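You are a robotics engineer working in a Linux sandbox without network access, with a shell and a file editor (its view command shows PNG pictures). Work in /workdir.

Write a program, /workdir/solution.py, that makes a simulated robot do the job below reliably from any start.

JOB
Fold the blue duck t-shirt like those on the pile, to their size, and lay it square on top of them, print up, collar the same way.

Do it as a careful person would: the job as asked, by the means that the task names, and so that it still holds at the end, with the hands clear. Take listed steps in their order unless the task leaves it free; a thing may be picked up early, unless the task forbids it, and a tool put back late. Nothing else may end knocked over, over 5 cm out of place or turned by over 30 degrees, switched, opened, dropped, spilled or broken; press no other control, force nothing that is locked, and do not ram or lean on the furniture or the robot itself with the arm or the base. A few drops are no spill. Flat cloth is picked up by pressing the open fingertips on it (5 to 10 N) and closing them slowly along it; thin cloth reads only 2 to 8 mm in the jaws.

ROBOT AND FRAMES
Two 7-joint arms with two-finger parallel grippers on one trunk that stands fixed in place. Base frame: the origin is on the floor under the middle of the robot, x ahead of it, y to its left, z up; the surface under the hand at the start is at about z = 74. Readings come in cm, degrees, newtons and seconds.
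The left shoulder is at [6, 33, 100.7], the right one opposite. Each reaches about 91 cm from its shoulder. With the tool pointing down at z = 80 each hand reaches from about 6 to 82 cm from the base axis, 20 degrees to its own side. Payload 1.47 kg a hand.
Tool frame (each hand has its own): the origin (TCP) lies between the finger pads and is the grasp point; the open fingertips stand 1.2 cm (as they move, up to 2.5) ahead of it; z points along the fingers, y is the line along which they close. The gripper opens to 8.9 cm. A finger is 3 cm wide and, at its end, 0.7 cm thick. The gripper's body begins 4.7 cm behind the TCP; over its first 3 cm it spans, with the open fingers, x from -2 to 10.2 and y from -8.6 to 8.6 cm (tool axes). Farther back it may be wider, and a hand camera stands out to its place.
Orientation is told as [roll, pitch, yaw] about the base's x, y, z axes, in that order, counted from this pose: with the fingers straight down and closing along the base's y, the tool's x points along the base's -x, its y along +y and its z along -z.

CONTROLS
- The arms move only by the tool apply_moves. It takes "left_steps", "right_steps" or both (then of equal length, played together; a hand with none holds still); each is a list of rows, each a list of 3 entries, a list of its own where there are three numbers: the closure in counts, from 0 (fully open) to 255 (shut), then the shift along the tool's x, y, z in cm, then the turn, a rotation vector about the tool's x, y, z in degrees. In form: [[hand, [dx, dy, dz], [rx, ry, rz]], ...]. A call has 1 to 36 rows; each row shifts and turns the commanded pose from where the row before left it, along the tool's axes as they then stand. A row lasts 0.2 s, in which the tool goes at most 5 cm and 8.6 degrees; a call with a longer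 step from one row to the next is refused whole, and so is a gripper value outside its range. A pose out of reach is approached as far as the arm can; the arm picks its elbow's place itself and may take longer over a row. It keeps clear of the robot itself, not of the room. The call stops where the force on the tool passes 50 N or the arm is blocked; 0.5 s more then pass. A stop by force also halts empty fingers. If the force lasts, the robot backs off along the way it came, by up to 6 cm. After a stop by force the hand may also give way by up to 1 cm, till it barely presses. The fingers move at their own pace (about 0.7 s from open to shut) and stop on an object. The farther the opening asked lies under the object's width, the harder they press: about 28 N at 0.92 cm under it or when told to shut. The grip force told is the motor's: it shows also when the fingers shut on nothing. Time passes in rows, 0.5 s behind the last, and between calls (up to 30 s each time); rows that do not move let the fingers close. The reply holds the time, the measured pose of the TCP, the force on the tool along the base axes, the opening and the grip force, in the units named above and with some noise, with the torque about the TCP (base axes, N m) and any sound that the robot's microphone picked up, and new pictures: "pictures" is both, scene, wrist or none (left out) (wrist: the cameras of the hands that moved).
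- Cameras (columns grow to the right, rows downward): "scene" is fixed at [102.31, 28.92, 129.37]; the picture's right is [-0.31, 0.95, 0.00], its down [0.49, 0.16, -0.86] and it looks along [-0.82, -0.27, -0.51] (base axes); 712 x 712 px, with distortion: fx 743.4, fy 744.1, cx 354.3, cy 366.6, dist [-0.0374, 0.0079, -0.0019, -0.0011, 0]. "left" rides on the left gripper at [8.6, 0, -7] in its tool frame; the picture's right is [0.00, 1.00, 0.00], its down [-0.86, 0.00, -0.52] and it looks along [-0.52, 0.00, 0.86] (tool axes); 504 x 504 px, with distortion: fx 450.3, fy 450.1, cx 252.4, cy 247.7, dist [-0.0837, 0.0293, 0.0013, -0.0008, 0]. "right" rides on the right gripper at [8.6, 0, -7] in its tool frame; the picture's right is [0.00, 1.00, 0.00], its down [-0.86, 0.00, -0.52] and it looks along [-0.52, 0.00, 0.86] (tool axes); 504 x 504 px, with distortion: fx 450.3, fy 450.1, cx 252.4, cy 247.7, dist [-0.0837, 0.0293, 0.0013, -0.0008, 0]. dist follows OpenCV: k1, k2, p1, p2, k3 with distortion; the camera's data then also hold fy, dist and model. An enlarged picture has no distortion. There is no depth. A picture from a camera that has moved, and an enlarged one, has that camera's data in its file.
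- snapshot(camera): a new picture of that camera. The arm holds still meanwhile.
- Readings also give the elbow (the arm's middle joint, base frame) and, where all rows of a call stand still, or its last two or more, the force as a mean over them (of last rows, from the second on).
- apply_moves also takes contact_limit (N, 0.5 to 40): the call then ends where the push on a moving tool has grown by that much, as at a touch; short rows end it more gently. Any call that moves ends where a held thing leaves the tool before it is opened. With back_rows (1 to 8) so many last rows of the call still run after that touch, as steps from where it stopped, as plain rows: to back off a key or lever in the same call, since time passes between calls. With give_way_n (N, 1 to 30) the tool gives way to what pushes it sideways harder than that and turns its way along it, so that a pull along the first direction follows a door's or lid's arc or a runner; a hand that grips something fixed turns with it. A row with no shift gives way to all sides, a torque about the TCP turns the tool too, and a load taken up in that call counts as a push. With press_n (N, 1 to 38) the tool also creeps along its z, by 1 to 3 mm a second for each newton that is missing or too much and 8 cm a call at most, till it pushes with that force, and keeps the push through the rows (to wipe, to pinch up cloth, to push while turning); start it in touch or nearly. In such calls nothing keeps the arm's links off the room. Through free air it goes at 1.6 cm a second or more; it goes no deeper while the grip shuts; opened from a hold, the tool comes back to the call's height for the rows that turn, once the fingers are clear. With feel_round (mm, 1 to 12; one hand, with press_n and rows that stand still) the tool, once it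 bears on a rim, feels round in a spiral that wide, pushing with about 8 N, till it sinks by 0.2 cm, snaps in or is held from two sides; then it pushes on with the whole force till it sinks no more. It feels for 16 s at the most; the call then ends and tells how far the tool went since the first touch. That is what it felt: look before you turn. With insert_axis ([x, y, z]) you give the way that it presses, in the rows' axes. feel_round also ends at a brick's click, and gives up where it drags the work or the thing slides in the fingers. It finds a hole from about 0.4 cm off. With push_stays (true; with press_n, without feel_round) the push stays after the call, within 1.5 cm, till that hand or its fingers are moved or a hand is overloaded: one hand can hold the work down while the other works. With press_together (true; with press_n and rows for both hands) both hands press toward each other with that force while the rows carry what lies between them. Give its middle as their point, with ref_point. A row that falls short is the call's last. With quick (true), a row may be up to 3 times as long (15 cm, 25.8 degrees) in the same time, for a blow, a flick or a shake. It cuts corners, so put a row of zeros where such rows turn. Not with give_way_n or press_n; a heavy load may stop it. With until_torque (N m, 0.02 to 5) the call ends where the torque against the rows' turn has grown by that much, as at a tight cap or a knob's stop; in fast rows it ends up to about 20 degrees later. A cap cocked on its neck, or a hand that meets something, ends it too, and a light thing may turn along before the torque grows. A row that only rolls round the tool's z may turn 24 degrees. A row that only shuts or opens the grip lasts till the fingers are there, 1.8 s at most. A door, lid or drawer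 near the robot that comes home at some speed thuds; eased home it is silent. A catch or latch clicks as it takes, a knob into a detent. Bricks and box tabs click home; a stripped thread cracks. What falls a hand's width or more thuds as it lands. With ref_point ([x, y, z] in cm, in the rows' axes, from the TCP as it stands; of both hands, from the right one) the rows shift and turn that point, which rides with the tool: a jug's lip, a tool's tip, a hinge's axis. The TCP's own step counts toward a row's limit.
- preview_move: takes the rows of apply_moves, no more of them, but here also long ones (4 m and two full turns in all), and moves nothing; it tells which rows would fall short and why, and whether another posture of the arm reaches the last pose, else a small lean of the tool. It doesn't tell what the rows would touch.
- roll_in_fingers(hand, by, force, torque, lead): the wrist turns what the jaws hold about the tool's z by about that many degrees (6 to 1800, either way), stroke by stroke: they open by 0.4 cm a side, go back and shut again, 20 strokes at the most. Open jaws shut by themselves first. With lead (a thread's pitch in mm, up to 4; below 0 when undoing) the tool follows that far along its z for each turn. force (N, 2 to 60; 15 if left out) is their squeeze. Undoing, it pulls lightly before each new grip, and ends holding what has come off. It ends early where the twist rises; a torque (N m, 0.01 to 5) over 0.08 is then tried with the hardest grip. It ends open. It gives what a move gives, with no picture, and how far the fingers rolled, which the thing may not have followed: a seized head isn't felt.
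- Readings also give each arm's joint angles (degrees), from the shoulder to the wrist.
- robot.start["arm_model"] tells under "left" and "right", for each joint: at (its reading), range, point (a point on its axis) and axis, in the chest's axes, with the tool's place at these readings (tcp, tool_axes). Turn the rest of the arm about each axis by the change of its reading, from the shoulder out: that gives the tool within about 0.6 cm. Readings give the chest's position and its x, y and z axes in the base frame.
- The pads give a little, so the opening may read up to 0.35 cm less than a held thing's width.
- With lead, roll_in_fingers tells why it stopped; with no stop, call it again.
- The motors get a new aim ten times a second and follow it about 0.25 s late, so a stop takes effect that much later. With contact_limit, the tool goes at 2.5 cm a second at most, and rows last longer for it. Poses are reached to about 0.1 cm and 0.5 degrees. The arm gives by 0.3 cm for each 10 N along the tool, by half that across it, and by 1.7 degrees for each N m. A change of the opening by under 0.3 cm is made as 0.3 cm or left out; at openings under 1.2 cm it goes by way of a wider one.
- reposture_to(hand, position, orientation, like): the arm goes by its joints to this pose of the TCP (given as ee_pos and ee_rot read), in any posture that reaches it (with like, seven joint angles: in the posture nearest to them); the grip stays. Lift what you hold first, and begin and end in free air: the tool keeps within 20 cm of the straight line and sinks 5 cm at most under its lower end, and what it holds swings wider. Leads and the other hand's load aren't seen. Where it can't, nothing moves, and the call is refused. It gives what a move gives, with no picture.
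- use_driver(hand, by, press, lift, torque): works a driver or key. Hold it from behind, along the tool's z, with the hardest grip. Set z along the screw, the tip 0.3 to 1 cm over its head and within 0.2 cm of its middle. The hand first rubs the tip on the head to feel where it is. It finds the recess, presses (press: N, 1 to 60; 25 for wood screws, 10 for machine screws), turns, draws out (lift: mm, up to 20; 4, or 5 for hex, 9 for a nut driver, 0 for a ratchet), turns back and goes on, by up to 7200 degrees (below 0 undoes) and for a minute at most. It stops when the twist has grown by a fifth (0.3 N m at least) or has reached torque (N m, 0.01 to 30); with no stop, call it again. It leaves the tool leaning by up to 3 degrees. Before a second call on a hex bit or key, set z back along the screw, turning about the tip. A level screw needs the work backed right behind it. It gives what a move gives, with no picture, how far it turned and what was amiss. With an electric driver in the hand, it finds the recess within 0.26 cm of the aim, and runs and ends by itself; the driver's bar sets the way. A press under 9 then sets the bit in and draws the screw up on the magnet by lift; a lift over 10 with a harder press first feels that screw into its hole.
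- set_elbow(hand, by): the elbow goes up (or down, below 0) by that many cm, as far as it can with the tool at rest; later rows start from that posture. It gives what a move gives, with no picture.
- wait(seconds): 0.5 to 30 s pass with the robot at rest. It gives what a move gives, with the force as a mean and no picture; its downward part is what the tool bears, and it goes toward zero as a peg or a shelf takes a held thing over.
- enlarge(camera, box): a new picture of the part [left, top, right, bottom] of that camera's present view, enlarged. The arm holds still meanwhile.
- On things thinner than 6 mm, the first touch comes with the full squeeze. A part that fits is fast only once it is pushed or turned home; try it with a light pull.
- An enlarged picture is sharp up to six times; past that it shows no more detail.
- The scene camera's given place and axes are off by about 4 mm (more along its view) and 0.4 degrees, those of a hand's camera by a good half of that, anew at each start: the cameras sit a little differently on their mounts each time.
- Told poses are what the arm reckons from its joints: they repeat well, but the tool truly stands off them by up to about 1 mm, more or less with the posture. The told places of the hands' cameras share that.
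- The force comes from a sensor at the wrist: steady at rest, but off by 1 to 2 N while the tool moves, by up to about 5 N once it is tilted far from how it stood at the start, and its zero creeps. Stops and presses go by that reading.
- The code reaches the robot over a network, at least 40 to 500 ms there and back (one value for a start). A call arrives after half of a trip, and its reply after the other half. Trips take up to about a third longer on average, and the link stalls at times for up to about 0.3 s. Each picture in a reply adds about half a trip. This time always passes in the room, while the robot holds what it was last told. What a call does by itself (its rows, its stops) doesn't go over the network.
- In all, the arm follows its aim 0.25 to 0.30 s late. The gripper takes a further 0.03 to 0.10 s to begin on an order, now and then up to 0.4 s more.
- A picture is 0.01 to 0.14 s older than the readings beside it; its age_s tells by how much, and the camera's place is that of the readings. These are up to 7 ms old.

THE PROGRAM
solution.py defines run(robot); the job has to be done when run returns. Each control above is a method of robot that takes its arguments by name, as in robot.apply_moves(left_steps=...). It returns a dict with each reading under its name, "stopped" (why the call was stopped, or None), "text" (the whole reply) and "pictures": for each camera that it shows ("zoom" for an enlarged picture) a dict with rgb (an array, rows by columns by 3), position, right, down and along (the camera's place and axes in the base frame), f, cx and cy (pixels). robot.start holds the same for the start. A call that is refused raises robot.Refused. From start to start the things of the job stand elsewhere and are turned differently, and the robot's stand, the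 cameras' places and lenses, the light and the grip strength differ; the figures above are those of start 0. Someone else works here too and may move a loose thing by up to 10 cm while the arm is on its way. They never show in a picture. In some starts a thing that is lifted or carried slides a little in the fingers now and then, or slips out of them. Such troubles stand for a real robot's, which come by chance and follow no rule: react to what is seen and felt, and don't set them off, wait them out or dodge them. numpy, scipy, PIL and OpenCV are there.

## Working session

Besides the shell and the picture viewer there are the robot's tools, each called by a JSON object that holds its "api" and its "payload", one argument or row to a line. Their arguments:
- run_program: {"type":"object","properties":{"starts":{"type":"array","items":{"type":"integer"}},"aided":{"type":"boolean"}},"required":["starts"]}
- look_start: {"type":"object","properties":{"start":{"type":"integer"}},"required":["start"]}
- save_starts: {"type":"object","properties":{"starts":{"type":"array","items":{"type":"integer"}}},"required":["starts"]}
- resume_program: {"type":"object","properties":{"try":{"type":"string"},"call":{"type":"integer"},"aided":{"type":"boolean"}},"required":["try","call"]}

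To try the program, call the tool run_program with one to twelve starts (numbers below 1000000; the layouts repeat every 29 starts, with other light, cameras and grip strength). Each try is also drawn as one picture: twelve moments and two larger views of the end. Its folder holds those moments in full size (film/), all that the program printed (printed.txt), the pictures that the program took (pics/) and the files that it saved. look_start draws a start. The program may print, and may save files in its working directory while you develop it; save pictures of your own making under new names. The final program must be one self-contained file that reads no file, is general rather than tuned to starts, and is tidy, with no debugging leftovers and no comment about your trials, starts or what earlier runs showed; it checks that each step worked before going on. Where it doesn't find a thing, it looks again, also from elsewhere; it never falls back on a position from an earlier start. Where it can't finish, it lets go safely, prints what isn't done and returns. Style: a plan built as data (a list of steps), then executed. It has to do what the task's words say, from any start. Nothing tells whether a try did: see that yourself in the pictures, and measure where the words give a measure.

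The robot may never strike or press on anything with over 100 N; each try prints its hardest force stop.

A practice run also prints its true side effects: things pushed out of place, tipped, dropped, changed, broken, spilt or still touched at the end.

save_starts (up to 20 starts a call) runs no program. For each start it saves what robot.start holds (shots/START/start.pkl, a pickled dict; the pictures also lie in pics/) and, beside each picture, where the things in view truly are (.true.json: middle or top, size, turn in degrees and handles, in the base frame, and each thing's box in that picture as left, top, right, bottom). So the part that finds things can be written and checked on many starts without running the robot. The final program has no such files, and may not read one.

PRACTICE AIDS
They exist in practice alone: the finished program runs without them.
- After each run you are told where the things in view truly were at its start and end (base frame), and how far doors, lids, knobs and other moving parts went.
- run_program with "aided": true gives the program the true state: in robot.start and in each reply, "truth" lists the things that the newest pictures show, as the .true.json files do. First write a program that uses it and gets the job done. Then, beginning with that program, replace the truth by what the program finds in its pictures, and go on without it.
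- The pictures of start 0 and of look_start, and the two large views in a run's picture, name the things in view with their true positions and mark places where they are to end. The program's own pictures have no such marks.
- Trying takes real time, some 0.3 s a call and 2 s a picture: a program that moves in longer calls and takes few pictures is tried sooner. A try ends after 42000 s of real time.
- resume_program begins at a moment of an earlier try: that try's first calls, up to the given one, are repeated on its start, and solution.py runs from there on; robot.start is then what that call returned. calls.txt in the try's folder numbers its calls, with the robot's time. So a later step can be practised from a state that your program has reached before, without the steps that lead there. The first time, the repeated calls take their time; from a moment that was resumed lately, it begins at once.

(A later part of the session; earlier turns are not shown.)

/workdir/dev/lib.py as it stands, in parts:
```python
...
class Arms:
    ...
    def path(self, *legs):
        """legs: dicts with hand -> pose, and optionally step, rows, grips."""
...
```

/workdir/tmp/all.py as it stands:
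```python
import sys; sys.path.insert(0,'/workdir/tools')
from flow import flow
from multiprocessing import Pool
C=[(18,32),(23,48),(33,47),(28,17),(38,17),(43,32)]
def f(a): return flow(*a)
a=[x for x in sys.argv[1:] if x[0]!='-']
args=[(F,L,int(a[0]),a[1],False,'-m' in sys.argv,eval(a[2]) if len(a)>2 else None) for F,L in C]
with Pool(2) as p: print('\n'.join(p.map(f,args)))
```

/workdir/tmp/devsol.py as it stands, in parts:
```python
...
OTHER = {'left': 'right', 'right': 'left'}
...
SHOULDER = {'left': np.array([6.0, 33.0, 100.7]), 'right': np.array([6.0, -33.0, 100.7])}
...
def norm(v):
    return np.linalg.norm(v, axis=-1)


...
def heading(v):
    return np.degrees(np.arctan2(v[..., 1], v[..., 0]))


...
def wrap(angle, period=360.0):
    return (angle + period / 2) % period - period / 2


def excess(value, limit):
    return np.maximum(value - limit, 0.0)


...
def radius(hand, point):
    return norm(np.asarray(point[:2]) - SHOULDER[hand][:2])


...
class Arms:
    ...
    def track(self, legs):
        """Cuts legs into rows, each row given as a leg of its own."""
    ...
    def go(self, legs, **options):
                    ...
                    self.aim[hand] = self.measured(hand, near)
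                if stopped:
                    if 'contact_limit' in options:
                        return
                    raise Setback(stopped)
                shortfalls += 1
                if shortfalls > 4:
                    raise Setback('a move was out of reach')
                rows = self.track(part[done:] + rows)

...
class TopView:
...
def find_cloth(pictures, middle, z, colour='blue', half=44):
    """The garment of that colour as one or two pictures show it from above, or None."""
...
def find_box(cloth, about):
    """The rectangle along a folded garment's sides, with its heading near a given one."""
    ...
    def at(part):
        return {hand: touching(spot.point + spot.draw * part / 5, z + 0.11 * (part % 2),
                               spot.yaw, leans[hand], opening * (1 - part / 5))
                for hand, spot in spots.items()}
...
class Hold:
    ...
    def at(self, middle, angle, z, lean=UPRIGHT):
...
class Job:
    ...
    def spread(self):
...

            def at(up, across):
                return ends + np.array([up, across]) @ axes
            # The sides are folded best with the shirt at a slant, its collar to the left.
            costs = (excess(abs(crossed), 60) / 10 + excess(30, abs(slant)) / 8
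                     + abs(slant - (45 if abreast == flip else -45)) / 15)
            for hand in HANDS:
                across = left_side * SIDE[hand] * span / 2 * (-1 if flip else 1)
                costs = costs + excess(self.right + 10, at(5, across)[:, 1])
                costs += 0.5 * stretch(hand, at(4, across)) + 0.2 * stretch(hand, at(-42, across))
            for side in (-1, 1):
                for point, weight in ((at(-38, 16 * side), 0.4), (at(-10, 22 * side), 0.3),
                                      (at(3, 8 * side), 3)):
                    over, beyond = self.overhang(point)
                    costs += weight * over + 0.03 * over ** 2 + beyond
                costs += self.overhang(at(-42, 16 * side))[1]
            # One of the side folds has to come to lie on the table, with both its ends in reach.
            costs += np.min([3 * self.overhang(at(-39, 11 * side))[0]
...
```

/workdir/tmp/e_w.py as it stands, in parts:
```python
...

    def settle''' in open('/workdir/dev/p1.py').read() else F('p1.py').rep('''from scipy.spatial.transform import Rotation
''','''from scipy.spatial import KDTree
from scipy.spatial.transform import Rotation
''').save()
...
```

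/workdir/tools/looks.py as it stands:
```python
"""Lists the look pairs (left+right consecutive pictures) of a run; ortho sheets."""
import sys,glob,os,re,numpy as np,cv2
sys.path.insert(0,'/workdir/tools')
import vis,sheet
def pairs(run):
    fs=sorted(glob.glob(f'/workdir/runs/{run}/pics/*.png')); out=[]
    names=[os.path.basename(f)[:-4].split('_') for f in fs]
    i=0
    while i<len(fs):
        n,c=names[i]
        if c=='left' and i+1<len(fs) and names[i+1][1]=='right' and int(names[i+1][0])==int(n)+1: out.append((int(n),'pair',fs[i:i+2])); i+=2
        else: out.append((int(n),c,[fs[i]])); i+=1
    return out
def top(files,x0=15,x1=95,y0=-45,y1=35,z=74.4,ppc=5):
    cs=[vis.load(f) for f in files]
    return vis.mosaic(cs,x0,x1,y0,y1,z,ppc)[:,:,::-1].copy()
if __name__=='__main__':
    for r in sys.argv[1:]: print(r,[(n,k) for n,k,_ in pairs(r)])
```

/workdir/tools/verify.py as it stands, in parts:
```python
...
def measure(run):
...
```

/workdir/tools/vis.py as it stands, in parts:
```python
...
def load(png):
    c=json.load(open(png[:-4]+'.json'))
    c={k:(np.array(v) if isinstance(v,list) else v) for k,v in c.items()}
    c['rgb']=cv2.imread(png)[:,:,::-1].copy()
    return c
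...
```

```bash
cd /workdir && cat > tmp/w3.py <<'E'
import sys,os,pickle,io,contextlib; sys.path[:0]=['/workdir/tools','/workdir','/workdir/tmp']
import looks,vis,verify,numpy as np,solution as S
from multiprocessing import Pool
def hit(c,z): return (c['position']+c['along']*(z-c['position'][2])/c['along'][2])[:2]
def one(run):
    P=[(n,f) for n,k,f in looks.pairs(run) if k=='pair' and n>40]
    res={}
    for n,f in P[::-1][:9]:
        cs=[vis.load(x) for x in f]; at=(hit(cs[0],75)+hit(cs[1],75))/2
        if at[1]<-42: continue
        sh=S.find_cloth(cs,at,75.0)
        if sh is None or len(sh.duck)<50*64: continue
        kind='packet' if 300<sh.area<460 else 'strip' if 580<sh.area<850 else None
        if kind is None or kind in res: continue
        sh=S.find_cloth(cs,at,74+(1.2 if kind=='packet' else .8))
        d=sh.middle-sh.duck.mean(0)
        import cv2
        r=cv2.minAreaRect(np.float32(sh.outline)); a=r[2]+(0 if r[1][0]>r[1][1] else 90)
        want=S.heading(d)+(0 if kind=='packet' else 180)
        a=want+S.wrap(a-want,180)
        b=S.find_box(sh,a)
        if b.fill<.84: continue
        res[kind]=(n,b,f)
        if 'strip' in res: break
    o=io.StringIO()
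    try:
        with contextlib.redirect_stdout(o): verify.measure(run)
    except Exception as e: return None
    t=o.getvalue(); fin=float(t.split('bulge ')[1].split()[0])
    s=' '.join(f'{k} #{v[0]} {v[1].length:.1f}x{v[1].width:.1f} bulge {v[1].bulge:.1f}' for k,v in sorted(res.items(),reverse=True))
    return fin,run,s,t[t.index('shirt'):t.index('fill')],res
if __name__=='__main__':
    runs=[r for r in sorted(os.listdir('runs')) if r[:3] in ('023','028','031','027')]
    with Pool(2) as p: R=[x for x in p.map(one,runs,2) if x]
    pickle.dump(R,open('tmp/w3.pkl','wb'))
    for x in sorted(R,key=lambda x:x[0]): print(x[1],x[2],'| final',x[3])
E
time python tmp/w3.py
```

```text
023_start205 strip #120 43.4x15.5 bulge 0.9 packet #132 22.5x17.6 bulge 0.9 | final shirt 22.0x17.0 turn   5.6 corner miss 1.9 over pile 1.3 bulge 0.3 
023_start220 strip #206 43.0x15.5 bulge 0.8 packet #218 22.0x17.4 bulge 1.1 | final shirt 21.1x17.2 turn  -0.9 corner miss 0.8 over pile 0.7 bulge 0.3 
031_start436 packet #101 23.2x17.3 bulge 0.7 | final shirt 22.3x17.4 turn  -1.6 corner miss 0.7 over pile 0.6 bulge 0.3 
031_start455 strip #103 43.0x16.6 bulge 0.4 packet #138 23.6x18.9 bulge 1.1 | final shirt 22.0x17.0 turn  -0.2 corner miss 0.7 over pile 0.7 bulge 0.3 
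027_start295 strip #95 42.8x16.0 bulge 0.6 packet #108 21.3x18.4 bulge 1.0 | final shirt 22.1x17.8 turn  -4.2 corner miss 1.8 over pile 1.6 bulge 0.4 
027_start304 strip #96 42.7x16.6 bulge 0.5 packet #109 22.3x18.4 bulge 0.7 | final shirt 21.4x16.9 turn  -0.3 corner miss 0.4 over pile 0.6 bulge 0.4 
028_start417 strip #182 42.7x16.1 bulge 0.7 packet #193 22.3x17.4 bulge 0.6 | final shirt 22.1x16.9 turn   0.5 corner miss 0.9 over pile 1.2 bulge 0.4 
023_start212 strip #204 43.6x15.9 bulge 0.8 packet #215 22.6x17.8 bulge 0.6 | final shirt 22.4x17.9 turn  -3.3 corner miss 1.7 over pile 1.7 bulge 0.5 
023_start213 strip #127 42.7x15.4 bulge 0.9 packet #139 21.3x17.2 bulge 0.6 | final shirt 22.2x16.2 turn  -4.1 corner miss 1.7 over pile 1.0 bulge 0.5 
027_start308 strip #127 43.6x16.1 bulge 0.5 packet #139 22.8x17.7 bulge 0.4 | final shirt 22.4x17.0 turn  -0.6 corner miss 0.8 over pile 0.9 bulge 0.5 
027_start312 strip #89 43.1x16.0 bulge 0.2 packet #102 22.5x17.9 bulge 1.0 | final shirt 22.1x17.4 turn  -1.5 corner miss 0.9 over pile 1.1 bulge 0.5 
027_start316 strip #88 42.9x16.4 bulge 1.1 packet #101 22.6x19.0 bulge 0.8 | final shirt 21.6x19.0 turn  -0.6 corner miss 1.1 over pile 1.2 bulge 0.5 
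028_start408 strip #190 42.6x16.0 bulge 0.6 packet #202 22.2x17.8 bulge 0.5 | final shirt 21.6x17.9 turn   2.9 corner miss 1.3 over pile 1.7 bulge 0.5 
028_start411 strip #201 43.2x16.0 bulge 0.6 packet #213 22.4x16.8 bulge 0.5 | final shirt 21.7x17.3 turn  -4.3 corner miss 1.7 over pile 1.4 bulge 0.5 
028_start430 strip #88 42.8x15.8 bulge 1.0 packet #101 22.6x18.4 bulge 0.7 | final shirt 22.1x17.8 turn  -0.1 corner miss 0.7 over pile 0.9 bulge 0.5 
031_start452 strip #97 42.9x16.0 bulge 0.8 packet #110 23.5x17.6 bulge 0.2 | final shirt 23.0x17.1 turn  -3.3 corner miss 1.6 over pile 1.6 bulge 0.5 
027_start301 strip #136 43.0x15.4 bulge 1.7 packet #148 22.1x17.1 bulge 0.9 | final shirt 21.6x16.5 turn  -3.5 corner miss 2.0 over pile 1.4 bulge 0.6 
027_start317 strip #135 43.2x16.2 bulge 0.8 packet #147 22.6x18.1 bulge 1.8 | final shirt 22.2x17.7 turn  -0.7 corner miss 1.4 over pile 1.5 bulge 0.6 
031_start444 strip #113 43.3x15.4 bulge 1.5 packet #125 22.0x17.1 bulge 0.6 | final shirt 21.2x16.7 turn   2.0 corner miss 0.9 over pile 0.8 bulge 0.6 
031_start477 strip #155 43.1x15.7 bulge 0.9 packet #166 22.7x16.9 bulge 0.6 | final shirt 22.4x16.8 turn  -3.8 corner miss 1.6 over pile 1.2 bulge 0.6 
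023_start206 packet #183 22.0x18.4 bulge 0.9 | final shirt 21.8x17.0 turn  -1.8 corner miss 1.4 over pile 1.3 bulge 0.7 
023_start218 strip #220 42.6x15.6 bulge 0.7 packet #231 21.9x17.8 bulge 0.7 | final shirt 21.6x17.0 turn  -2.3 corner miss 0.8 over pile 0.9 bulge 0.7 
023_start231 strip #91 42.6x16.1 bulge 0.5 packet #127 23.3x19.4 bulge 0.3 | final shirt 22.0x17.6 turn  -5.4 corner miss 1.6 over pile 1.8 bulge 0.7 
027_start294 strip #101 43.1x15.7 bulge 1.5 packet #114 22.2x17.6 bulge 1.3 | final shirt 22.9x17.4 turn   1.2 corner miss 1.8 over pile 1.7 bulge 0.7 
027_start297 strip #111 43.2x16.0 bulge 0.3 packet #123 22.5x17.7 bulge 0.6 | final shirt 21.6x17.6 turn   0.3 corner miss 1.0 over pile 1.4 bulge 0.7 
027_start306 strip #203 42.4x15.5 bulge 1.6 packet #215 21.6x16.7 bulge 0.8 | final shirt 21.6x16.8 turn   1.2 corner miss 0.9 over pile 0.8 bulge 0.7 
028_start431 strip #168 42.9x16.9 bulge 0.9 packet #180 22.7x18.8 bulge 1.1 | final shirt 22.2x18.1 turn  -1.4 corner miss 1.1 over pile 1.6 bulge 0.7 
031_start438 strip #90 42.8x16.2 bulge 1.3 packet #102 22.4x18.4 bulge 0.7 | final shirt 21.6x17.1 turn  -2.3 corner miss 0.9 over pile 0.9 bulge 0.7 
031_start441 strip #169 43.2x16.0 bulge 1.3 packet #180 22.7x16.9 bulge 0.9 | final shirt 21.9x16.5 turn   1.0 corner miss 1.2 over pile 1.4 bulge 0.7 
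023_start203 strip #113 42.6x15.7 bulge 1.8 packet #125 21.9x16.8 bulge 0.8 | final shirt 20.8x16.8 turn  -0.0 corner miss 0.5 over pile 0.9 bulge 0.8 
027_start311 strip #112 42.5x15.7 bulge 1.8 packet #124 22.1x17.5 bulge 1.2 | final shirt 21.7x17.6 turn  -2.4 corner miss 1.2 over pile 1.2 bulge 0.8 
028_start406 strip #174 43.7x16.4 bulge 0.4 packet #185 23.0x17.7 bulge 0.4 | final shirt 22.5x16.7 turn   0.9 corner miss 1.1 over pile 1.2 bulge 0.8 
031_start453 strip #236 43.6x16.7 bulge 0.8 packet #247 22.3x19.0 bulge 1.0 | final shirt 21.7x17.3 turn  -0.3 corner miss 0.5 over pile 0.8 bulge 0.8 
023_start209 strip #137 43.0x16.4 bulge 0.7 | final shirt 22.1x18.2 turn   0.6 corner miss 1.2 over pile 1.4 bulge 0.9 
028_start421 strip #218 42.9x16.0 bulge 0.4 packet #229 22.5x18.3 bulge 1.2 | final shirt 21.5x17.4 turn   1.7 corner miss 0.6 over pile 1.0 bulge 0.9 
023_start215 strip #120 43.1x15.6 bulge 1.2 packet #132 22.4x17.8 bulge 0.7 | final shirt 22.2x16.6 turn  -2.1 corner miss 1.2 over pile 1.2 bulge 1.0 
028_start410 strip #111 42.5x15.9 bulge 0.6 packet #123 21.8x18.0 bulge 0.7 | final shirt 22.5x17.8 turn   0.2 corner miss 1.0 over pile 1.2 bulge 1.0 
028_start425 strip #135 43.1x15.9 bulge 1.2 packet #147 22.8x18.2 bulge 0.8 | final shirt 22.0x17.4 turn   0.8 corner miss 0.7 over pile 1.0 bulge 1.0 
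028_start426 strip #495 43.5x16.8 bulge 0.3 packet #526 22.9x19.6 bulge 0.4 | final shirt 21.8x18.2 turn  -3.4 corner miss 1.4 over pile 2.2 bulge 1.0 
031_start440 strip #119 42.5x15.7 bulge 1.7 packet #131 22.9x18.3 bulge 0.7 | final shirt 21.8x17.1 turn  -4.0 corner miss 1.5 over pile 1.1 bulge 1.0 
023_start204 strip #120 43.3x15.7 bulge 1.6 packet #132 21.9x17.4 bulge 1.1 | final shirt 21.5x16.9 turn  -0.1 corner miss 0.5 over pile 0.7 bulge 1.1 
028_start429 strip #112 43.9x16.4 bulge 1.0 packet #124 22.8x17.3 bulge 0.8 | final shirt 21.7x16.9 turn   4.2 corner miss 1.3 over pile 1.0 bulge 1.1 
031_start463 strip #134 43.5x15.9 bulge 0.6 packet #168 23.2x19.4 bulge 0.4 | final shirt 22.0x17.4 turn  -2.0 corner miss 1.1 over pile 1.3 bulge 1.1 
023_start211 strip #113 42.8x15.7 bulge 0.6 packet #125 22.1x17.6 bulge 1.1 | final shirt 22.0x18.0 turn  -3.5 corner miss 1.6 over pile 1.7 bulge 1.2 
031_start437 strip #133 42.2x17.1 bulge 1.3 packet #145 22.5x19.0 bulge 1.0 | final shirt 22.0x18.4 turn  -1.0 corner miss 1.1 over pile 1.6 bulge 1.2 
031_start448 strip #112 43.5x15.9 bulge 0.7 packet #125 22.4x17.1 bulge 1.1 | final shirt 21.8x16.3 turn  -2.3 corner miss 1.4 over pile 0.6 bulge 1.2 
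real	1m26.503s
user	2m27.448s
sys	0m17.609s
```

```bash
cd /workdir && python - <<'E'
p='dev/p3.py'; s=open(p).read()
old="""                costs = costs + excess(self.right + 10, at(5, across)[:, 1])
"""
new="""                # Where the hand ends, it has to be clear of the tray and of the other arm's base.
                costs = costs + excess(self.right + 10, at(5, across)[:, 1])
                costs += 3 * excess(30, radius(OTHER[hand], at(5, across)))
"""
assert s.count(old)==1
open(p,'w').write(s.replace(old,new))
p='dev/p1.py'; s=open(p).read()
old="""    return norm(np.asarray(point[:2]) - SHOULDER[hand][:2])
"""
new="""    return norm(np.asarray(point)[..., :2] - SHOULDER[hand][:2])
"""
assert s.count(old)==1
s=s.replace(old,new)
print(repr(s[s.index('rows = self.track(part[done:] + rows)'):][:700]))
open(p,'w').write(s)
E
cat dev/p?.py > tmp/devsol.py; grep -n "radius(" dev/p?.py
cat > tmp/w4.py <<'E'
import sys; sys.path[:0]=['/workdir/tmp']
import w2,pickle
from multiprocessing import Pool
R=sorted(pickle.load(open('tmp/w2.pkl','rb')))[:16]
with Pool(2) as p: N=p.map(w2.one,[x[1:3] for x in R])
for a,b in zip(R,N): print(*a[1:5],'\n   old',a[5][-16:],a[6][11:],'\n   new',b and b[5][-16:],b and b[6][11:])
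E
python tmp/w4.py
```

```text
'rows = self.track(part[done:] + rows)\n\n    def say(self, tag=\'\'):  # dev\n        r = self.reply  # dev\n        f = lambda v: \'[\' + \' \'.join(f\'{x:.1f}\' for x in v) + \']\'  # dev\n        log(f"  {tag} t={r[\'time\']} real={time.time() - T0:.0f}", r[\'stopped\'] or \'\', *[f"{h[0].upper()} {f(r[h + \'_ee_pos\'])} Fz{r[h + \'_wrist_force\'][2]:.0f} o={r[h + \'_opening\']} j{np.round(r[h + \'_joint angles\']).astype(int)}" for h in HANDS])  # dev\n        for l in r[\'text\'].split(\'\\n\'):  # dev\n            if not l.startswith((\'time\', \'left_\', \'right_\', \'chest\', \'left joints\', \'right joints\')): log(\'    \', l[:220])  # dev\n\n    def settle(self, poses):\n        """Brings the hands to poses in free air with the elbo'
dev/p1.py:101:def radius(hand, point):
dev/p1.py:134:    point = SHOULDER[hand][:2] + out * np.clip(radius(hand, point), 38, farthest)
dev/p1.py:155:    back = outward(hand, pose) * np.clip(radius(hand, pose) - 45, 0, 12)
dev/p3.py:295:        yaw = heading(inward) if radius(hand, tip) < 66 else heading(outward(hand, tip))
dev/p3.py:329:        point -= outward(hand, point) * excess(radius(hand, point), 66)
dev/p3.py:353:            if (tip - arms.aim[OTHER[hand]][:2]) @ way < 15 or radius(hand, tip) > 73:
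dev/p3.py:462:                costs += 3 * excess(30, radius(OTHER[hand], at(5, across)))
031_start463 80 23 48 
   old | lay 25.7 r z86 120 cost 2.3 strain 2.5 {14: 2.5} -1 -0.7 0 [42.6, 29.3] (0, 0) 
   new | lay 28.6 r z86 120 cost 3.8 strain 2.5 {14: 2.5} -1 -0.7 0 [42.6, 21.3] (0, 0)
028_start426 362 23 48 
   old | lay 26.1 r z86 120 cost 2.5 strain 2.1 {14: 2.1} 1 -3.6 180 [43.1, 29.0] (0, 0) 
   new | lay 29.9 r z86 120 cost 4.0 strain 2.0 {14: 2.0} 1 -18.6 180 [47.1, 25.0] (0, 0)
028_start426 393 23 48 
   old | lay 26.1 r z86 120 cost 2.5 strain 2.1 {14: 2.1} 1 -0.9 180 [43.1, 29.0] (0, 0) 
   new | lay 29.9 r z86 120 cost 4.0 strain 1.6 {14: 1.6} 1 -15.9 180 [47.1, 25.0] (0, 0)
028_start426 145 23 48 
   old | lay 26.1 r z86 120 cost 2.5 strain 2.1 {14: 2.1} 1 -3.4 180 [43.1, 29.0] (0, 0) 
   new | lay 29.9 r z86 120 cost 4.0 strain 1.7 {14: 1.7} 1 -18.4 180 [47.1, 25.0] (0, 0)
028_start426 330 23 48 
   old | lay 26.1 r z86 120 cost 2.5 strain 2.1 {14: 2.1} 1 -4.3 180 [43.1, 29.0] (0, 0) 
   new | lay 29.9 r z86 120 cost 4.0 strain 1.7 {14: 1.7} 1 -19.3 180 [47.1, 25.0] (0, 0)
031_start463 65 23 48 
   old | lay 26.8 r z86 120 cost 3.8 strain 1.4 {14: 1.4} 1 -71.9 180 [42.6, 25.3] (1, 0) 
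   new | lay 28.6 r z86 120 cost 4.8 strain 1.4 {14: 1.4} 1 -71.9 180 [42.6, 21.3] (1, 0)
031_start463 95 23 48 
   old | lay 26.8 r z86 120 cost 2.8 strain 0.7 {14: 0.7} -1 -2.2 0 [42.6, 25.3] (0, 0) 
   new | lay 28.6 r z86 120 cost 3.8 strain 0.7 {14: 0.7} -1 -2.2 0 [42.6, 21.3] (0, 0)
027_start294 61 28 27 
   old | lay 27.4 l z86 240 cost 9.6 strain 1.5 {14: 1.5} 1 25.8 180 [44.0, -23.5] (0, 0) 
   new | lay 28.9 l z86 240 cost 10.3 strain 1.0 {14: 1.0} 1 25.8 180 [44.0, -19.5] (0, 0)
028_start426 64 23 48 
   old | lay 27.4 r z86 120 cost 4.1 strain 2.3 {1: 0.9, 14: 1.4} 1 -76.8 180 [43.1, 25.0] (1, 0) 
   new | lay 29.9 r z86 120 cost 5.0 strain 2.4 {1: 0.9, 14: 1.4} 1 -91.8 180 [47.1, 25.0] (1, 0)
028_start426 299 23 48 
   old | lay 27.4 r z86 120 cost 4.1 strain 2.6 {1: 2.4} 1 -86.5 180 [43.1, 25.0] (1, 0) 
   new | lay 29.9 r z86 120 cost 5.0 strain 2.4 {1: 2.4} 1 -101.5 180 [47.1, 25.0] (1, 0)
028_start426 424 23 48 
   old | lay 27.4 r z86 120 cost 3.1 strain 1.3 {14: 1.3} 1 -4.2 180 [43.1, 25.0] (0, 0) 
   new | lay 29.9 r z86 120 cost 4.0 strain 1.3 {14: 1.3} 1 -19.2 180 [47.1, 25.0] (0, 0)
031_start441 145 33 22 
   old | lay 28.0 l z86 240 cost 10.8 strain 1.5 {14: 1.5} 1 16.3 180 [45.3, -25.5] (0, 0) 
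   new | lay 30.8 l z86 240 cost 10.9 strain 1.5 {14: 1.5} 1 1.3 180 [45.3, -21.5] (0, 0)
031_start441 110 33 22 
   old | lay 30.3 l z86  600 cost 12.1 strain 17.1 {14: 17.1} 1 -34.8 180 [45.3, -25.5] (0, 0) 
   new | lay 30.3 l z86  600 cost 12.1 strain 17.1 {14: 17.1} 1 -34.8 180 [45.3, -25.5] (0, 0)
028_start417 158 33 32 
   old | lay 34.5 l z86 240 cost 10.8 strain 1.8 {14: 1.7} 1 -1.5 180 [45.1, -14.4] (0, 0) 
   new | lay 34.5 l z86 240 cost 10.8 strain 1.8 {14: 1.7} 1 -1.5 180 [45.1, -14.4] (0, 0)
027_start301 100 34 32 
   old | lay 34.9 l z86 240 cost 10.8 strain 1.8 {14: 1.8} -1 -1.1 0 [45.6, -14.5] (0, 0) 
   new | lay 34.9 l z86 240 cost 10.8 strain 1.8 {14: 1.8} -1 -1.1 0 [45.6, -14.5] (0, 0)
027_start301 75 34 32 
   old | lay 34.9 l z86 240 cost 10.8 strain 1.0 {14: 1.0} -1 -4.0 0 [45.6, -14.5] (0, 0) 
   new | lay 34.9 l z86 240 cost 10.8 strain 1.0 {14: 1.0} -1 -4.0 0 [45.6, -14.5] (0, 0)
```

```bash
cd /workdir && python - <<'E'
p='dev/p3.py'; s=open(p).read()
s=s.replace("3 * excess(30, radius(OTHER[hand], at(5, across)))","3 * excess(33, radius(OTHER[hand], at(5, across)))")
open(p,'w').write(s)
p='dev/p1.py'; s=open(p).read()
s=s.replace("rows = self.track(part[done:] + rows)\n\n    def say","rows = self.track(part[done:] + rows)\n  # dev\n    def say")
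open(p,'w').write(s)
E
cat dev/p?.py > tmp/devsol.py; python tmp/w4.py | cut -c1-130; cp solution.py tmp/b8.py; python tools/final.py; diff dev_b8/solution.py solution.py
```

```text
031_start463 80 23 48 
   old | lay 25.7 r z86 120 cost 2.3 strain 2.5 {14: 2.5} -1 -0.7 0 [42.6, 29.3] (0, 0) 
   new | lay 32.2 r z86 120 cost 5.1 strain 2.5 {14: 2.5} -1 -0.7 0 [46.6, 21.3] (0, 0)
028_start426 362 23 48 
   old | lay 26.1 r z86 120 cost 2.5 strain 2.1 {14: 2.1} 1 -3.6 180 [43.1, 29.0] (0, 0) 
   new | lay 32.7 r z86 120 cost 5.1 strain 2.0 {14: 2.0} 1 -3.6 180 [47.1, 21.0] (0, 0)
028_start426 393 23 48 
   old | lay 26.1 r z86 120 cost 2.5 strain 2.1 {14: 2.1} 1 -0.9 180 [43.1, 29.0] (0, 0) 
   new | lay 32.7 r z86 120 cost 5.1 strain 1.6 {14: 1.6} 1 -0.9 180 [47.1, 21.0] (0, 0)
028_start426 145 23 48 
   old | lay 26.1 r z86 120 cost 2.5 strain 2.1 {14: 2.1} 1 -3.4 180 [43.1, 29.0] (0, 0) 
   new | lay 32.7 r z86 120 cost 5.1 strain 1.7 {14: 1.7} 1 -3.4 180 [47.1, 21.0] (0, 0)
028_start426 330 23 48 
   old | lay 26.1 r z86 120 cost 2.5 strain 2.1 {14: 2.1} 1 -4.3 180 [43.1, 29.0] (0, 0) 
   new | lay 32.7 r z86 120 cost 5.1 strain 1.7 {14: 1.7} 1 -4.3 180 [47.1, 21.0] (0, 0)
031_start463 65 23 48 
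   old | lay 26.8 r z86 120 cost 3.8 strain 1.4 {14: 1.4} 1 -71.9 180 [42.6, 25.3] (1, 0) 
   new | lay 32.1 r z86 120 cost 6.1 strain 1.4 {14: 1.4} 1 -71.9 180 [46.6, 21.3] (1, 0)
031_start463 95 23 48 
   old | lay 26.8 r z86 120 cost 2.8 strain 0.7 {14: 0.7} -1 -2.2 0 [42.6, 25.3] (0, 0) 
   new | lay 32.1 r z86 120 cost 5.1 strain 0.7 {14: 0.7} -1 -2.2 0 [46.6, 21.3] (0, 0)
027_start294 61 28 27 
   old | lay 27.4 l z86 240 cost 9.6 strain 1.5 {14: 1.5} 1 25.8 180 [44.0, -23.5] (0, 0) 
   new | lay 33.0 l z86 240 cost 11.0 strain 1.0 {14: 1.0} 1 10.8 180 [44.0, -15.5] (0, 0)
028_start426 64 23 48 
   old | lay 27.4 r z86 120 cost 4.1 strain 2.3 {1: 0.9, 14: 1.4} 1 -76.8 180 [43.1, 25.0] (1, 0) 
   new | lay 32.7 r z86 120 cost 6.1 strain 2.3 {1: 0.9, 14: 1.4} 1 -76.8 180 [47.1, 21.0] (1, 0)
028_start426 299 23 48 
   old | lay 27.4 r z86 120 cost 4.1 strain 2.6 {1: 2.4} 1 -86.5 180 [43.1, 25.0] (1, 0) 
   new | lay 32.7 r z86 120 cost 6.1 strain 2.4 {1: 2.4} 1 -86.5 180 [47.1, 21.0] (1, 0)
028_start426 424 23 48 
   old | lay 27.4 r z86 120 cost 3.1 strain 1.3 {14: 1.3} 1 -4.2 180 [43.1, 25.0] (0, 0) 
   new | lay 32.7 r z86 120 cost 5.1 strain 1.3 {14: 1.3} 1 -4.2 180 [47.1, 21.0] (0, 0)
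031_start441 145 33 22 
   old | lay 28.0 l z86 240 cost 10.8 strain 1.5 {14: 1.5} 1 16.3 180 [45.3, -25.5] (0, 0) 
   new | lay 31.9 l z86 240 cost 11.1 strain 1.5 {14: 1.5} 1 16.3 180 [49.3, -25.5] (0, 0)
031_start441 110 33 22 
   old | lay 30.3 l z86  600 cost 12.1 strain 17.1 {14: 17.1} 1 -34.8 180 [45.3, -25.5] (0, 0) 
   new | lay 31.6 l z86  600 cost 12.9 strain 17.1 {14: 17.1} 1 -34.8 180 [45.3, -21.5] (0, 0)
028_start417 158 33 32 
   old | lay 34.5 l z86 240 cost 10.8 strain 1.8 {14: 1.7} 1 -1.5 180 [45.1, -14.4] (0, 0) 
   new | lay 34.5 l z86 240 cost 10.8 strain 1.8 {14: 1.7} 1 -1.5 180 [45.1, -14.4] (0, 0)
027_start301 100 34 32 
   old | lay 34.9 l z86 240 cost 10.8 strain 1.8 {14: 1.8} -1 -1.1 0 [45.6, -14.5] (0, 0) 
   new | lay 34.9 l z86 240 cost 10.8 strain 1.8 {14: 1.8} -1 -1.1 0 [45.6, -14.5] (0, 0)
027_start301 75 34 32 
   old | lay 34.9 l z86 240 cost 10.8 strain 1.0 {14: 1.0} -1 -4.0 0 [45.6, -14.5] (0, 0) 
   new | lay 34.9 l z86 240 cost 10.8 strain 1.0 {14: 1.0} -1 -4.0 0 [45.6, -14.5] (0, 0)
1439 lines
98c98
<     return norm(np.asarray(point[:2]) - SHOULDER[hand][:2])
---
>     return norm(np.asarray(point)[..., :2] - SHOULDER[hand][:2])
294d293
< 
1109a1109
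>                 # Where the hand ends, it has to be clear of the tray and of the other arm's base.
1110a1111
>                 costs += 3 * excess(33, radius(OTHER[hand], at(5, across)))
```

```bash
cd /workdir && (python tmp/all.py 0 up; python tmp/all.py 0 down) 2>&1 | cut -c1-170 | grep -v "^  choose\|^  grab"; python -m pyflakes solution.py 2>&1 | head; grep -n "# dev\|log(" solution.py; mkdir -p dev_b9 && cp solution.py dev/p?.py dev_b9/
```

```text
lay it flat, print up: the result does not look right
lay it flat, print up: the result does not look right
lay it flat, print up: the result does not look right
lay it flat, print up: the result does not look right
lay it flat, print up: the result does not look right
lay it flat, print up: the result does not look right
== F=18 L=32 v0 up mirror=False steps=10 done=True sim=248 cpu=4

== F=23 L=48 v0 up mirror=False steps=10 done=True sim=247 cpu=5

== F=33 L=47 v0 up mirror=False steps=10 done=True sim=249 cpu=6

== F=28 L=17 v0 up mirror=False steps=10 done=True sim=249 cpu=4

== F=38 L=17 v0 up mirror=False steps=10 done=True sim=250 cpu=4

== F=43 L=32 v0 up mirror=False steps=10 done=True sim=249 cpu=3

== F=18 L=32 v0 down mirror=False steps=9 done=True sim=224 cpu=3

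== F=23 L=48 v0 down mirror=False steps=9 done=True sim=224 cpu=5

== F=33 L=47 v0 down mirror=False steps=9 done=True sim=225 cpu=5

== F=28 L=17 v0 down mirror=False steps=9 done=True sim=225 cpu=3

== F=38 L=17 v0 down mirror=False steps=9 done=True sim=227 cpu=3

== F=43 L=32 v0 down mirror=False steps=9 done=True sim=226 cpu=3

python3.13: No module named pyflakes
```

{"api": "run_program", "payload": {
  "starts": [542,550,529,530,532,534,536,538,543,544,548,549],
  "aided": false
}}

```text
start 542: the program ran to its end; ended at 471 s after 202 calls; force stops 0; side effects: none; picture: runs/032_start542/film.png
truly, at the start (base frame, cm): blue duck t-shirt middle [44.3, 17.8, 77.5], its own corners (two of the hem, then the upper outer ends) [[48.1, 15.6, 74.6], [42.2, 15.7, 74.5], [36.3, 13.3, 74.5], [48.5, 22.2, 74.5]], the middle of its top edge [38.5, 18.4, 76.6], 20% lying open; washing tray middle [44.4, 16.7, 77.2], turned -81.0 degrees
truly, at the end (base frame, cm): blue duck t-shirt middle [42.6, -63.3, 79.7], its own corners (two of the hem, then the upper outer ends) [[51.2, -62.4, 79.0], [51.6, -64.6, 78.9], [47.9, -60.8, 79.6], [47.6, -68.7, 80.7]], the middle of its top edge [54.1, -63.9, 78.4], 26% lying open; folded green t-shirt middle [44.1, -63.5, 77.1], turned -89.0 degrees; folded red t-shirt middle [44.0, -64.3, 75.0], turned -91.0 degrees
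shake the shirt out: the result does not look right
lay it flat, print up: the result does not look right
shake the shirt out: the result does not look right

start 550: the program ran to its end; ended at 323 s after 139 calls; force stops 0; side effects: none; picture: runs/032_start550/film.png
truly, at the start (base frame, cm): blue duck t-shirt middle [47.5, 18.7, 77.5], its own corners (two of the hem, then the upper outer ends) [[51.5, 17.1, 74.6], [45.7, 16.3, 74.5], [40.2, 13.0, 74.5], [50.9, 23.7, 74.5]], the middle of its top edge [41.6, 18.4, 76.6], 20% lying open; washing tray middle [47.7, 17.6, 77.2], turned -72.0 degrees
truly, at the end (base frame, cm): blue duck t-shirt middle [42.2, -63.5, 79.9], its own corners (two of the hem, then the upper outer ends) [[52.1, -61.3, 78.7], [50.5, -65.0, 78.8], [46.4, -57.6, 80.9], [50.0, -67.9, 79.1]], the middle of its top edge [52.8, -61.8, 79.2], 24% lying open; folded green t-shirt middle [44.1, -63.5, 77.1], turned -89.0 degrees; folded red t-shirt middle [44.0, -64.3, 75.0], turned -91.0 degrees
shake the shirt out: the result does not look right

start 529: the program ran to its end; ended at 288 s after 131 calls; force stops 0; side effects: none; picture: runs/032_start529/film.png
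truly, at the start (base frame, cm): blue duck t-shirt middle [47.8, 7.8, 77.5], its own corners (two of the hem, then the upper outer ends) [[51.4, 5.4, 74.6], [45.5, 5.9, 74.5], [39.5, 3.9, 74.5], [52.2, 12.0, 74.5]], the middle of its top edge [42.0, 8.8, 76.6], 20% lying open; washing tray middle [47.8, 6.7, 77.2], turned -85.0 degrees
truly, at the end (base frame, cm): blue duck t-shirt middle [43.0, -73.4, 79.6], its own corners (two of the hem, then the upper outer ends) [[52.6, -69.9, 78.5], [51.4, -74.7, 79.0], [46.9, -67.9, 80.6], [46.5, -74.3, 79.4]], the middle of its top edge [52.9, -73.0, 78.4], 25% lying open; folded green t-shirt middle [44.1, -73.5, 77.1], turned -89.0 degrees; folded red t-shirt middle [44.0, -74.3, 75.0], turned -91.0 degrees
shake the shirt out: the result does not look right

start 530: the program ran to its end; ended at 271 s after 122 calls; force stops 0; side effects: none; picture: runs/032_start530/film.png
truly, at the start (base frame, cm): blue duck t-shirt middle [52.3, 2.4, 77.5], its own corners (two of the hem, then the upper outer ends) [[55.5, -0.5, 74.6], [49.7, 0.9, 74.5], [43.5, -0.3, 74.5], [57.2, 5.9, 74.5]], the middle of its top edge [46.6, 4.3, 76.6], 20% lying open; washing tray middle [52.1, 1.4, 77.2], turned -93.0 degrees
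truly, at the end (base frame, cm): blue duck t-shirt middle [52.9, -83.0, 79.7], its own corners (two of the hem, then the upper outer ends) [[63.9, -80.9, 78.6], [62.2, -86.8, 79.1], [56.9, -77.2, 80.8], [57.6, -88.8, 80.5]], the middle of its top edge [63.7, -81.2, 79.0], 25% lying open; folded green t-shirt middle [54.1, -83.5, 77.1], turned -89.0 degrees; folded red t-shirt middle [54.0, -84.3, 75.0], turned -91.0 degrees
lay it flat, print up: the result does not look right

start 532: the program ran to its end; ended at 621 s after 232 calls; force stops 0; side effects: none; picture: runs/032_start532/film.png
truly, at the start (base frame, cm): blue duck t-shirt middle [49.8, -13.9, 77.5], its own corners (two of the hem, then the upper outer ends) [[52.7, -17.1, 74.6], [47.1, -15.1, 74.5], [40.8, -15.6, 74.5], [55.1, -11.0, 74.5]], the middle of its top edge [44.4, -11.5, 76.6], 20% lying open; washing tray middle [49.5, -14.9, 77.2], turned -99.0 degrees
truly, at the end (base frame, cm): blue duck t-shirt middle [43.1, -93.8, 79.7], its own corners (two of the hem, then the upper outer ends) [[51.9, -92.5, 80.2], [51.1, -94.1, 78.7], [48.7, -88.7, 81.7], [47.3, -98.1, 80.6]], the middle of its top edge [53.7, -92.1, 78.5], 26% lying open; folded green t-shirt middle [44.1, -93.5, 77.1], turned -89.0 degrees; folded red t-shirt middle [44.0, -94.3, 75.0], turned -91.0 degrees
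shake the shirt out: the result does not look right
shake the shirt out: the result does not look right
shake the shirt out: the result does not look right
shake the shirt out: the result does not look right
shake the shirt out: the result does not look right
lay it flat, print up: the result does not look right

start 534: the program ran to its end; ended at 364 s after 141 calls; force stops 0; side effects: none; picture: runs/032_start534/film.png
truly, at the start (base frame, cm): blue duck t-shirt middle [46.1, -2.9, 77.5], its own corners (two of the hem, then the upper outer ends) [[48.7, -6.4, 74.6], [43.3, -3.9, 74.5], [37.0, -3.8, 74.5], [51.7, -0.5, 74.5]], the middle of its top edge [41.0, 0.0, 76.6], 20% lying open; washing tray middle [45.7, -3.9, 77.2], turned -104.0 degrees
truly, at the end (base frame, cm): blue duck t-shirt middle [43.5, -83.3, 79.6], its own corners (two of the hem, then the upper outer ends) [[53.6, -79.8, 78.9], [53.1, -85.2, 78.6], [48.6, -77.6, 81.0], [47.8, -89.1, 80.5]], the middle of its top edge [53.8, -82.8, 78.4], 25% lying open; folded green t-shirt middle [44.1, -83.5, 77.1], turned -89.0 degrees; folded red t-shirt middle [44.0, -84.3, 75.0], turned -91.0 degrees
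shake the shirt out: the result does not look right

start 536: the program ran to its end; ended at 299 s after 131 calls; force stops 0; side effects: none; picture: runs/032_start536/film.png
truly, at the start (base frame, cm): blue duck t-shirt middle [55.0, 7.1, 77.5], its own corners (two of the hem, then the upper outer ends) [[58.9, 5.2, 74.6], [53.0, 4.9, 74.5], [47.4, 2.0, 74.5], [58.8, 11.8, 74.5]], the middle of its top edge [49.1, 7.3, 76.6], 20% lying open; washing tray middle [55.2, 6.1, 77.2], turned -77.0 degrees
truly, at the end (base frame, cm): blue duck t-shirt middle [48.6, -73.9, 79.5], its own corners (two of the hem, then the upper outer ends) [[57.8, -72.3, 79.2], [56.4, -75.5, 78.7], [53.1, -71.3, 80.3], [54.3, -78.0, 79.9]], the middle of its top edge [59.1, -73.7, 78.3], 26% lying open
shake the shirt out: the result does not look right

start 538: the program ran to its end; ended at 425 s after 179 calls; force stops 0; side effects: none; picture: runs/032_start538/film.png
truly, at the start (base frame, cm): blue duck t-shirt middle [42.4, -11.3, 77.5], its own corners (two of the hem, then the upper outer ends) [[46.5, -12.8, 74.6], [40.6, -13.6, 74.5], [35.2, -17.0, 74.5], [45.8, -6.2, 74.5]], the middle of its top edge [36.5, -11.6, 76.6], 20% lying open; washing tray middle [42.6, -12.3, 77.2], turned -71.0 degrees
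truly, at the end (base frame, cm): blue duck t-shirt middle [39.5, -88.2, 80.0], its own corners (two of the hem, then the upper outer ends) [[47.0, -83.8, 78.7], [46.1, -94.4, 79.0], [46.4, -84.3, 79.5], [47.6, -89.6, 79.3]], the middle of its top edge [49.6, -88.6, 78.3], 25% lying open; folded green t-shirt middle [39.1, -88.5, 77.1], turned -89.0 degrees; folded red t-shirt middle [39.0, -89.3, 75.0], turned -91.0 degrees
shake the shirt out: the result does not look right
shake the shirt out: the result does not look right
shake the shirt out: the result does not look right
lay it flat, print up: the result does not look right

start 543: the program ran to its end; ended at 271 s after 112 calls; force stops 0; side effects: none; picture: runs/032_start543/film.png
truly, at the start (base frame, cm): blue duck t-shirt middle [52.8, 11.9, 77.5], its own corners (two of the hem, then the upper outer ends) [[56.5, 9.6, 74.6], [50.6, 9.9, 74.5], [44.6, 7.6, 74.5], [57.0, 16.2, 74.5]], the middle of its top edge [46.9, 12.6, 76.6], 20% lying open; washing tray middle [52.8, 10.8, 77.2], turned -82.0 degrees
truly, at the end (base frame, cm): blue duck t-shirt middle [53.9, -73.7, 79.6], its own corners (two of the hem, then the upper outer ends) [[62.6, -70.9, 78.7], [63.3, -73.6, 78.9], [59.8, -69.2, 79.9], [59.7, -77.3, 79.7]], the middle of its top edge [64.3, -72.9, 78.7], 26% lying open; folded green t-shirt middle [54.1, -73.5, 77.1], turned -89.0 degrees; folded red t-shirt middle [54.0, -74.3, 75.0], turned -91.0 degrees

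start 544: the program ran to its end; ended at 400 s after 150 calls; force stops 0; side effects: none; picture: runs/032_start544/film.png
truly, at the start (base frame, cm): blue duck t-shirt middle [41.4, -2.0, 77.5], its own corners (two of the hem, then the upper outer ends) [[44.6, -4.9, 74.6], [38.8, -3.6, 74.5], [32.6, -4.8, 74.5], [46.3, 1.5, 74.5]], the middle of its top edge [35.7, -0.3, 76.6], 20% lying open; washing tray middle [41.2, -3.1, 77.2], turned -92.0 degrees
truly, at the end (base frame, cm): blue duck t-shirt middle [43.5, -83.5, 79.5], its own corners (two of the hem, then the upper outer ends) [[54.2, -80.4, 78.5], [51.9, -85.5, 79.4], [49.1, -78.7, 80.7], [47.9, -88.9, 79.5]], the middle of its top edge [54.0, -82.8, 78.7], 25% lying open; folded green t-shirt middle [44.1, -83.5, 77.1], turned -89.0 degrees; folded red t-shirt middle [44.0, -84.3, 75.0], turned -91.0 degrees
shake the shirt out: the result does not look right
shake the shirt out: the result does not look right

start 548: the program ran to its end; ended at 313 s after 122 calls; force stops 0; side effects: none; picture: runs/032_start548/film.png
truly, at the start (base frame, cm): blue duck t-shirt middle [45.0, 9.4, 77.5], its own corners (two of the hem, then the upper outer ends) [[49.1, 8.0, 74.6], [43.3, 6.9, 74.5], [38.1, 3.3, 74.5], [48.1, 14.5, 74.5]], the middle of its top edge [39.1, 8.7, 76.6], 20% lying open; washing tray middle [45.3, 8.3, 77.2], turned -69.0 degrees
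truly, at the end (base frame, cm): blue duck t-shirt middle [44.0, -78.6, 79.5], its own corners (two of the hem, then the upper outer ends) [[52.8, -76.5, 79.1], [53.2, -78.4, 79.7], [49.6, -72.6, 79.8], [49.4, -83.9, 79.8]], the middle of its top edge [55.1, -80.2, 78.3], 26% lying open; folded green t-shirt middle [44.1, -78.5, 77.1], turned -89.0 degrees; folded red t-shirt middle [44.0, -79.3, 75.0], turned -91.0 degrees
lay it flat, print up: the result does not look right

start 549: the program ran to its end; ended at 366 s after 136 calls; force stops 0; side effects: none; picture: runs/032_start549/film.png
truly, at the start (base frame, cm): blue duck t-shirt middle [39.1, -4.1, 77.5], its own corners (two of the hem, then the upper outer ends) [[42.1, -7.2, 74.6], [36.5, -5.4, 74.5], [30.1, -6.2, 74.5], [44.3, -0.9, 74.5]], the middle of its top edge [33.6, -1.9, 76.6], 20% lying open; washing tray middle [38.8, -5.1, 77.2], turned -97.0 degrees
truly, at the end (base frame, cm): blue duck t-shirt middle [38.0, -88.3, 79.7], its own corners (two of the hem, then the upper outer ends) [[46.0, -86.4, 78.6], [45.1, -91.1, 79.3], [44.0, -84.3, 81.7], [45.2, -89.0, 78.7]], the middle of its top edge [48.4, -88.1, 78.3], 26% lying open; folded green t-shirt middle [39.1, -88.5, 77.1], turned -89.0 degrees; folded red t-shirt middle [39.0, -89.3, 75.0], turned -91.0 degrees
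shake the shirt out: the result does not look right
```

```bash
cd /workdir && cmp solution.py dev_b9/solution.py && cmp solution.py runs/032_start542/solution.py && echo same && python tools/verify.py tmp/v.png $(ls runs | grep ^032_); for r in runs/032_*; do echo "$r: $(sort $r/printed.txt | uniq -c | tr -s ' ' | tr '\n' ';')"; done
```

```text
same
 529 looks 2 pile 21.4x17.5 shirt 21.7x17.3 turn  -1.0 corner miss 0.7 over pile 0.7 bulge 0.6 fill 0.95 duck 79 at [-3.4 -0.5] green duck [-3.8 -0.2]
 530 looks 2 pile 21.3x17.5 shirt 21.9x17.4 turn   0.1 corner miss 0.8 over pile 1.4 bulge 0.7 fill 0.94 duck 89 at [-4.4  0.1] green duck [-3.8 -0.1]
 532 looks 2 pile 21.6x17.7 shirt 23.1x17.6 turn   2.3 corner miss 1.3 over pile 0.9 bulge 0.6 fill 0.93 duck 84 at [-4.  -0.2] green duck [-3.8 -0.2]
 534 looks 2 pile 21.5x17.7 shirt 21.4x17.5 turn   1.2 corner miss 0.5 over pile 0.9 bulge 0.6 fill 0.96 duck 89 at [-3.4 -0.5] green duck [-3.8 -0.2]
 536 looks 2 pile 21.0x17.2 shirt 21.8x17.6 turn  -1.5 corner miss 0.8 over pile 1.6 bulge 0.9 fill 0.96 duck 79 at [-3.6 -0.3] green duck [-3.7 -0.2]
 538 looks 2 pile 20.9x17.2 shirt 21.4x16.9 turn   2.6 corner miss 1.2 over pile 1.6 bulge 1.3 fill 0.95 duck 81 at [-3.6 -0.5] green duck [-3.7 -0.1]
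 542 looks 2 pile 21.2x17.3 shirt 22.0x17.4 turn  -1.3 corner miss 0.8 over pile 1.3 bulge 1.2 fill 0.94 duck 87 at [-3.9  0.3] green duck [-3.8 -0.2]
 543 looks 2 pile 21.3x17.5 shirt 21.8x17.4 turn   1.7 corner miss 1.0 over pile 1.3 bulge 1.5 fill 0.98 duck 86 at [-3.3 -0.5] green duck [-3.8 -0.1]
 544 looks 2 pile 21.4x17.5 shirt 21.8x17.6 turn  -1.5 corner miss 0.5 over pile 0.6 bulge 0.5 fill 0.96 duck 85 at [-3.5  0.3] green duck [-3.8 -0.2]
 548 looks 2 pile 21.3x17.5 shirt 22.2x17.2 turn  -2.2 corner miss 1.5 over pile 1.4 bulge 0.6 fill 0.95 duck 84 at [-3.9 -0.9] green duck [-3.8 -0.1]
 549 looks 2 pile 21.1x17.3 shirt 22.2x17.8 turn  -1.0 corner miss 1.0 over pile 1.0 bulge 1.0 fill 0.93 duck 83 at [-2.7 -0.1] green duck [-3.7 -0.1]
 550 looks 2 pile 21.3x17.5 shirt 21.7x16.7 turn  -0.2 corner miss 1.6 over pile 1.8 bulge 0.9 fill 0.94 duck 85 at [-3.3 -0.1] green duck [-3.8 -0.2]
runs/032_start529:  1 shake the shirt out: the result does not look right;
runs/032_start530:  1 lay it flat, print up: the result does not look right;
runs/032_start532:  1 lay it flat, print up: the result does not look right; 5 shake the shirt out: the result does not look right;
runs/032_start534:  1 shake the shirt out: the result does not look right;
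runs/032_start536:  1 shake the shirt out: the result does not look right;
runs/032_start538:  1 lay it flat, print up: the result does not look right; 3 shake the shirt out: the result does not look right;
runs/032_start542:  1 lay it flat, print up: the result does not look right; 2 shake the shirt out: the result does not look right;
runs/032_start543: 
runs/032_start544:  2 shake the shirt out: the result does not look right;
runs/032_start548:  1 lay it flat, print up: the result does not look right;
runs/032_start549:  1 shake the shirt out: the result does not look right;
runs/032_start550:  1 shake the shirt out: the result does not look right;
```

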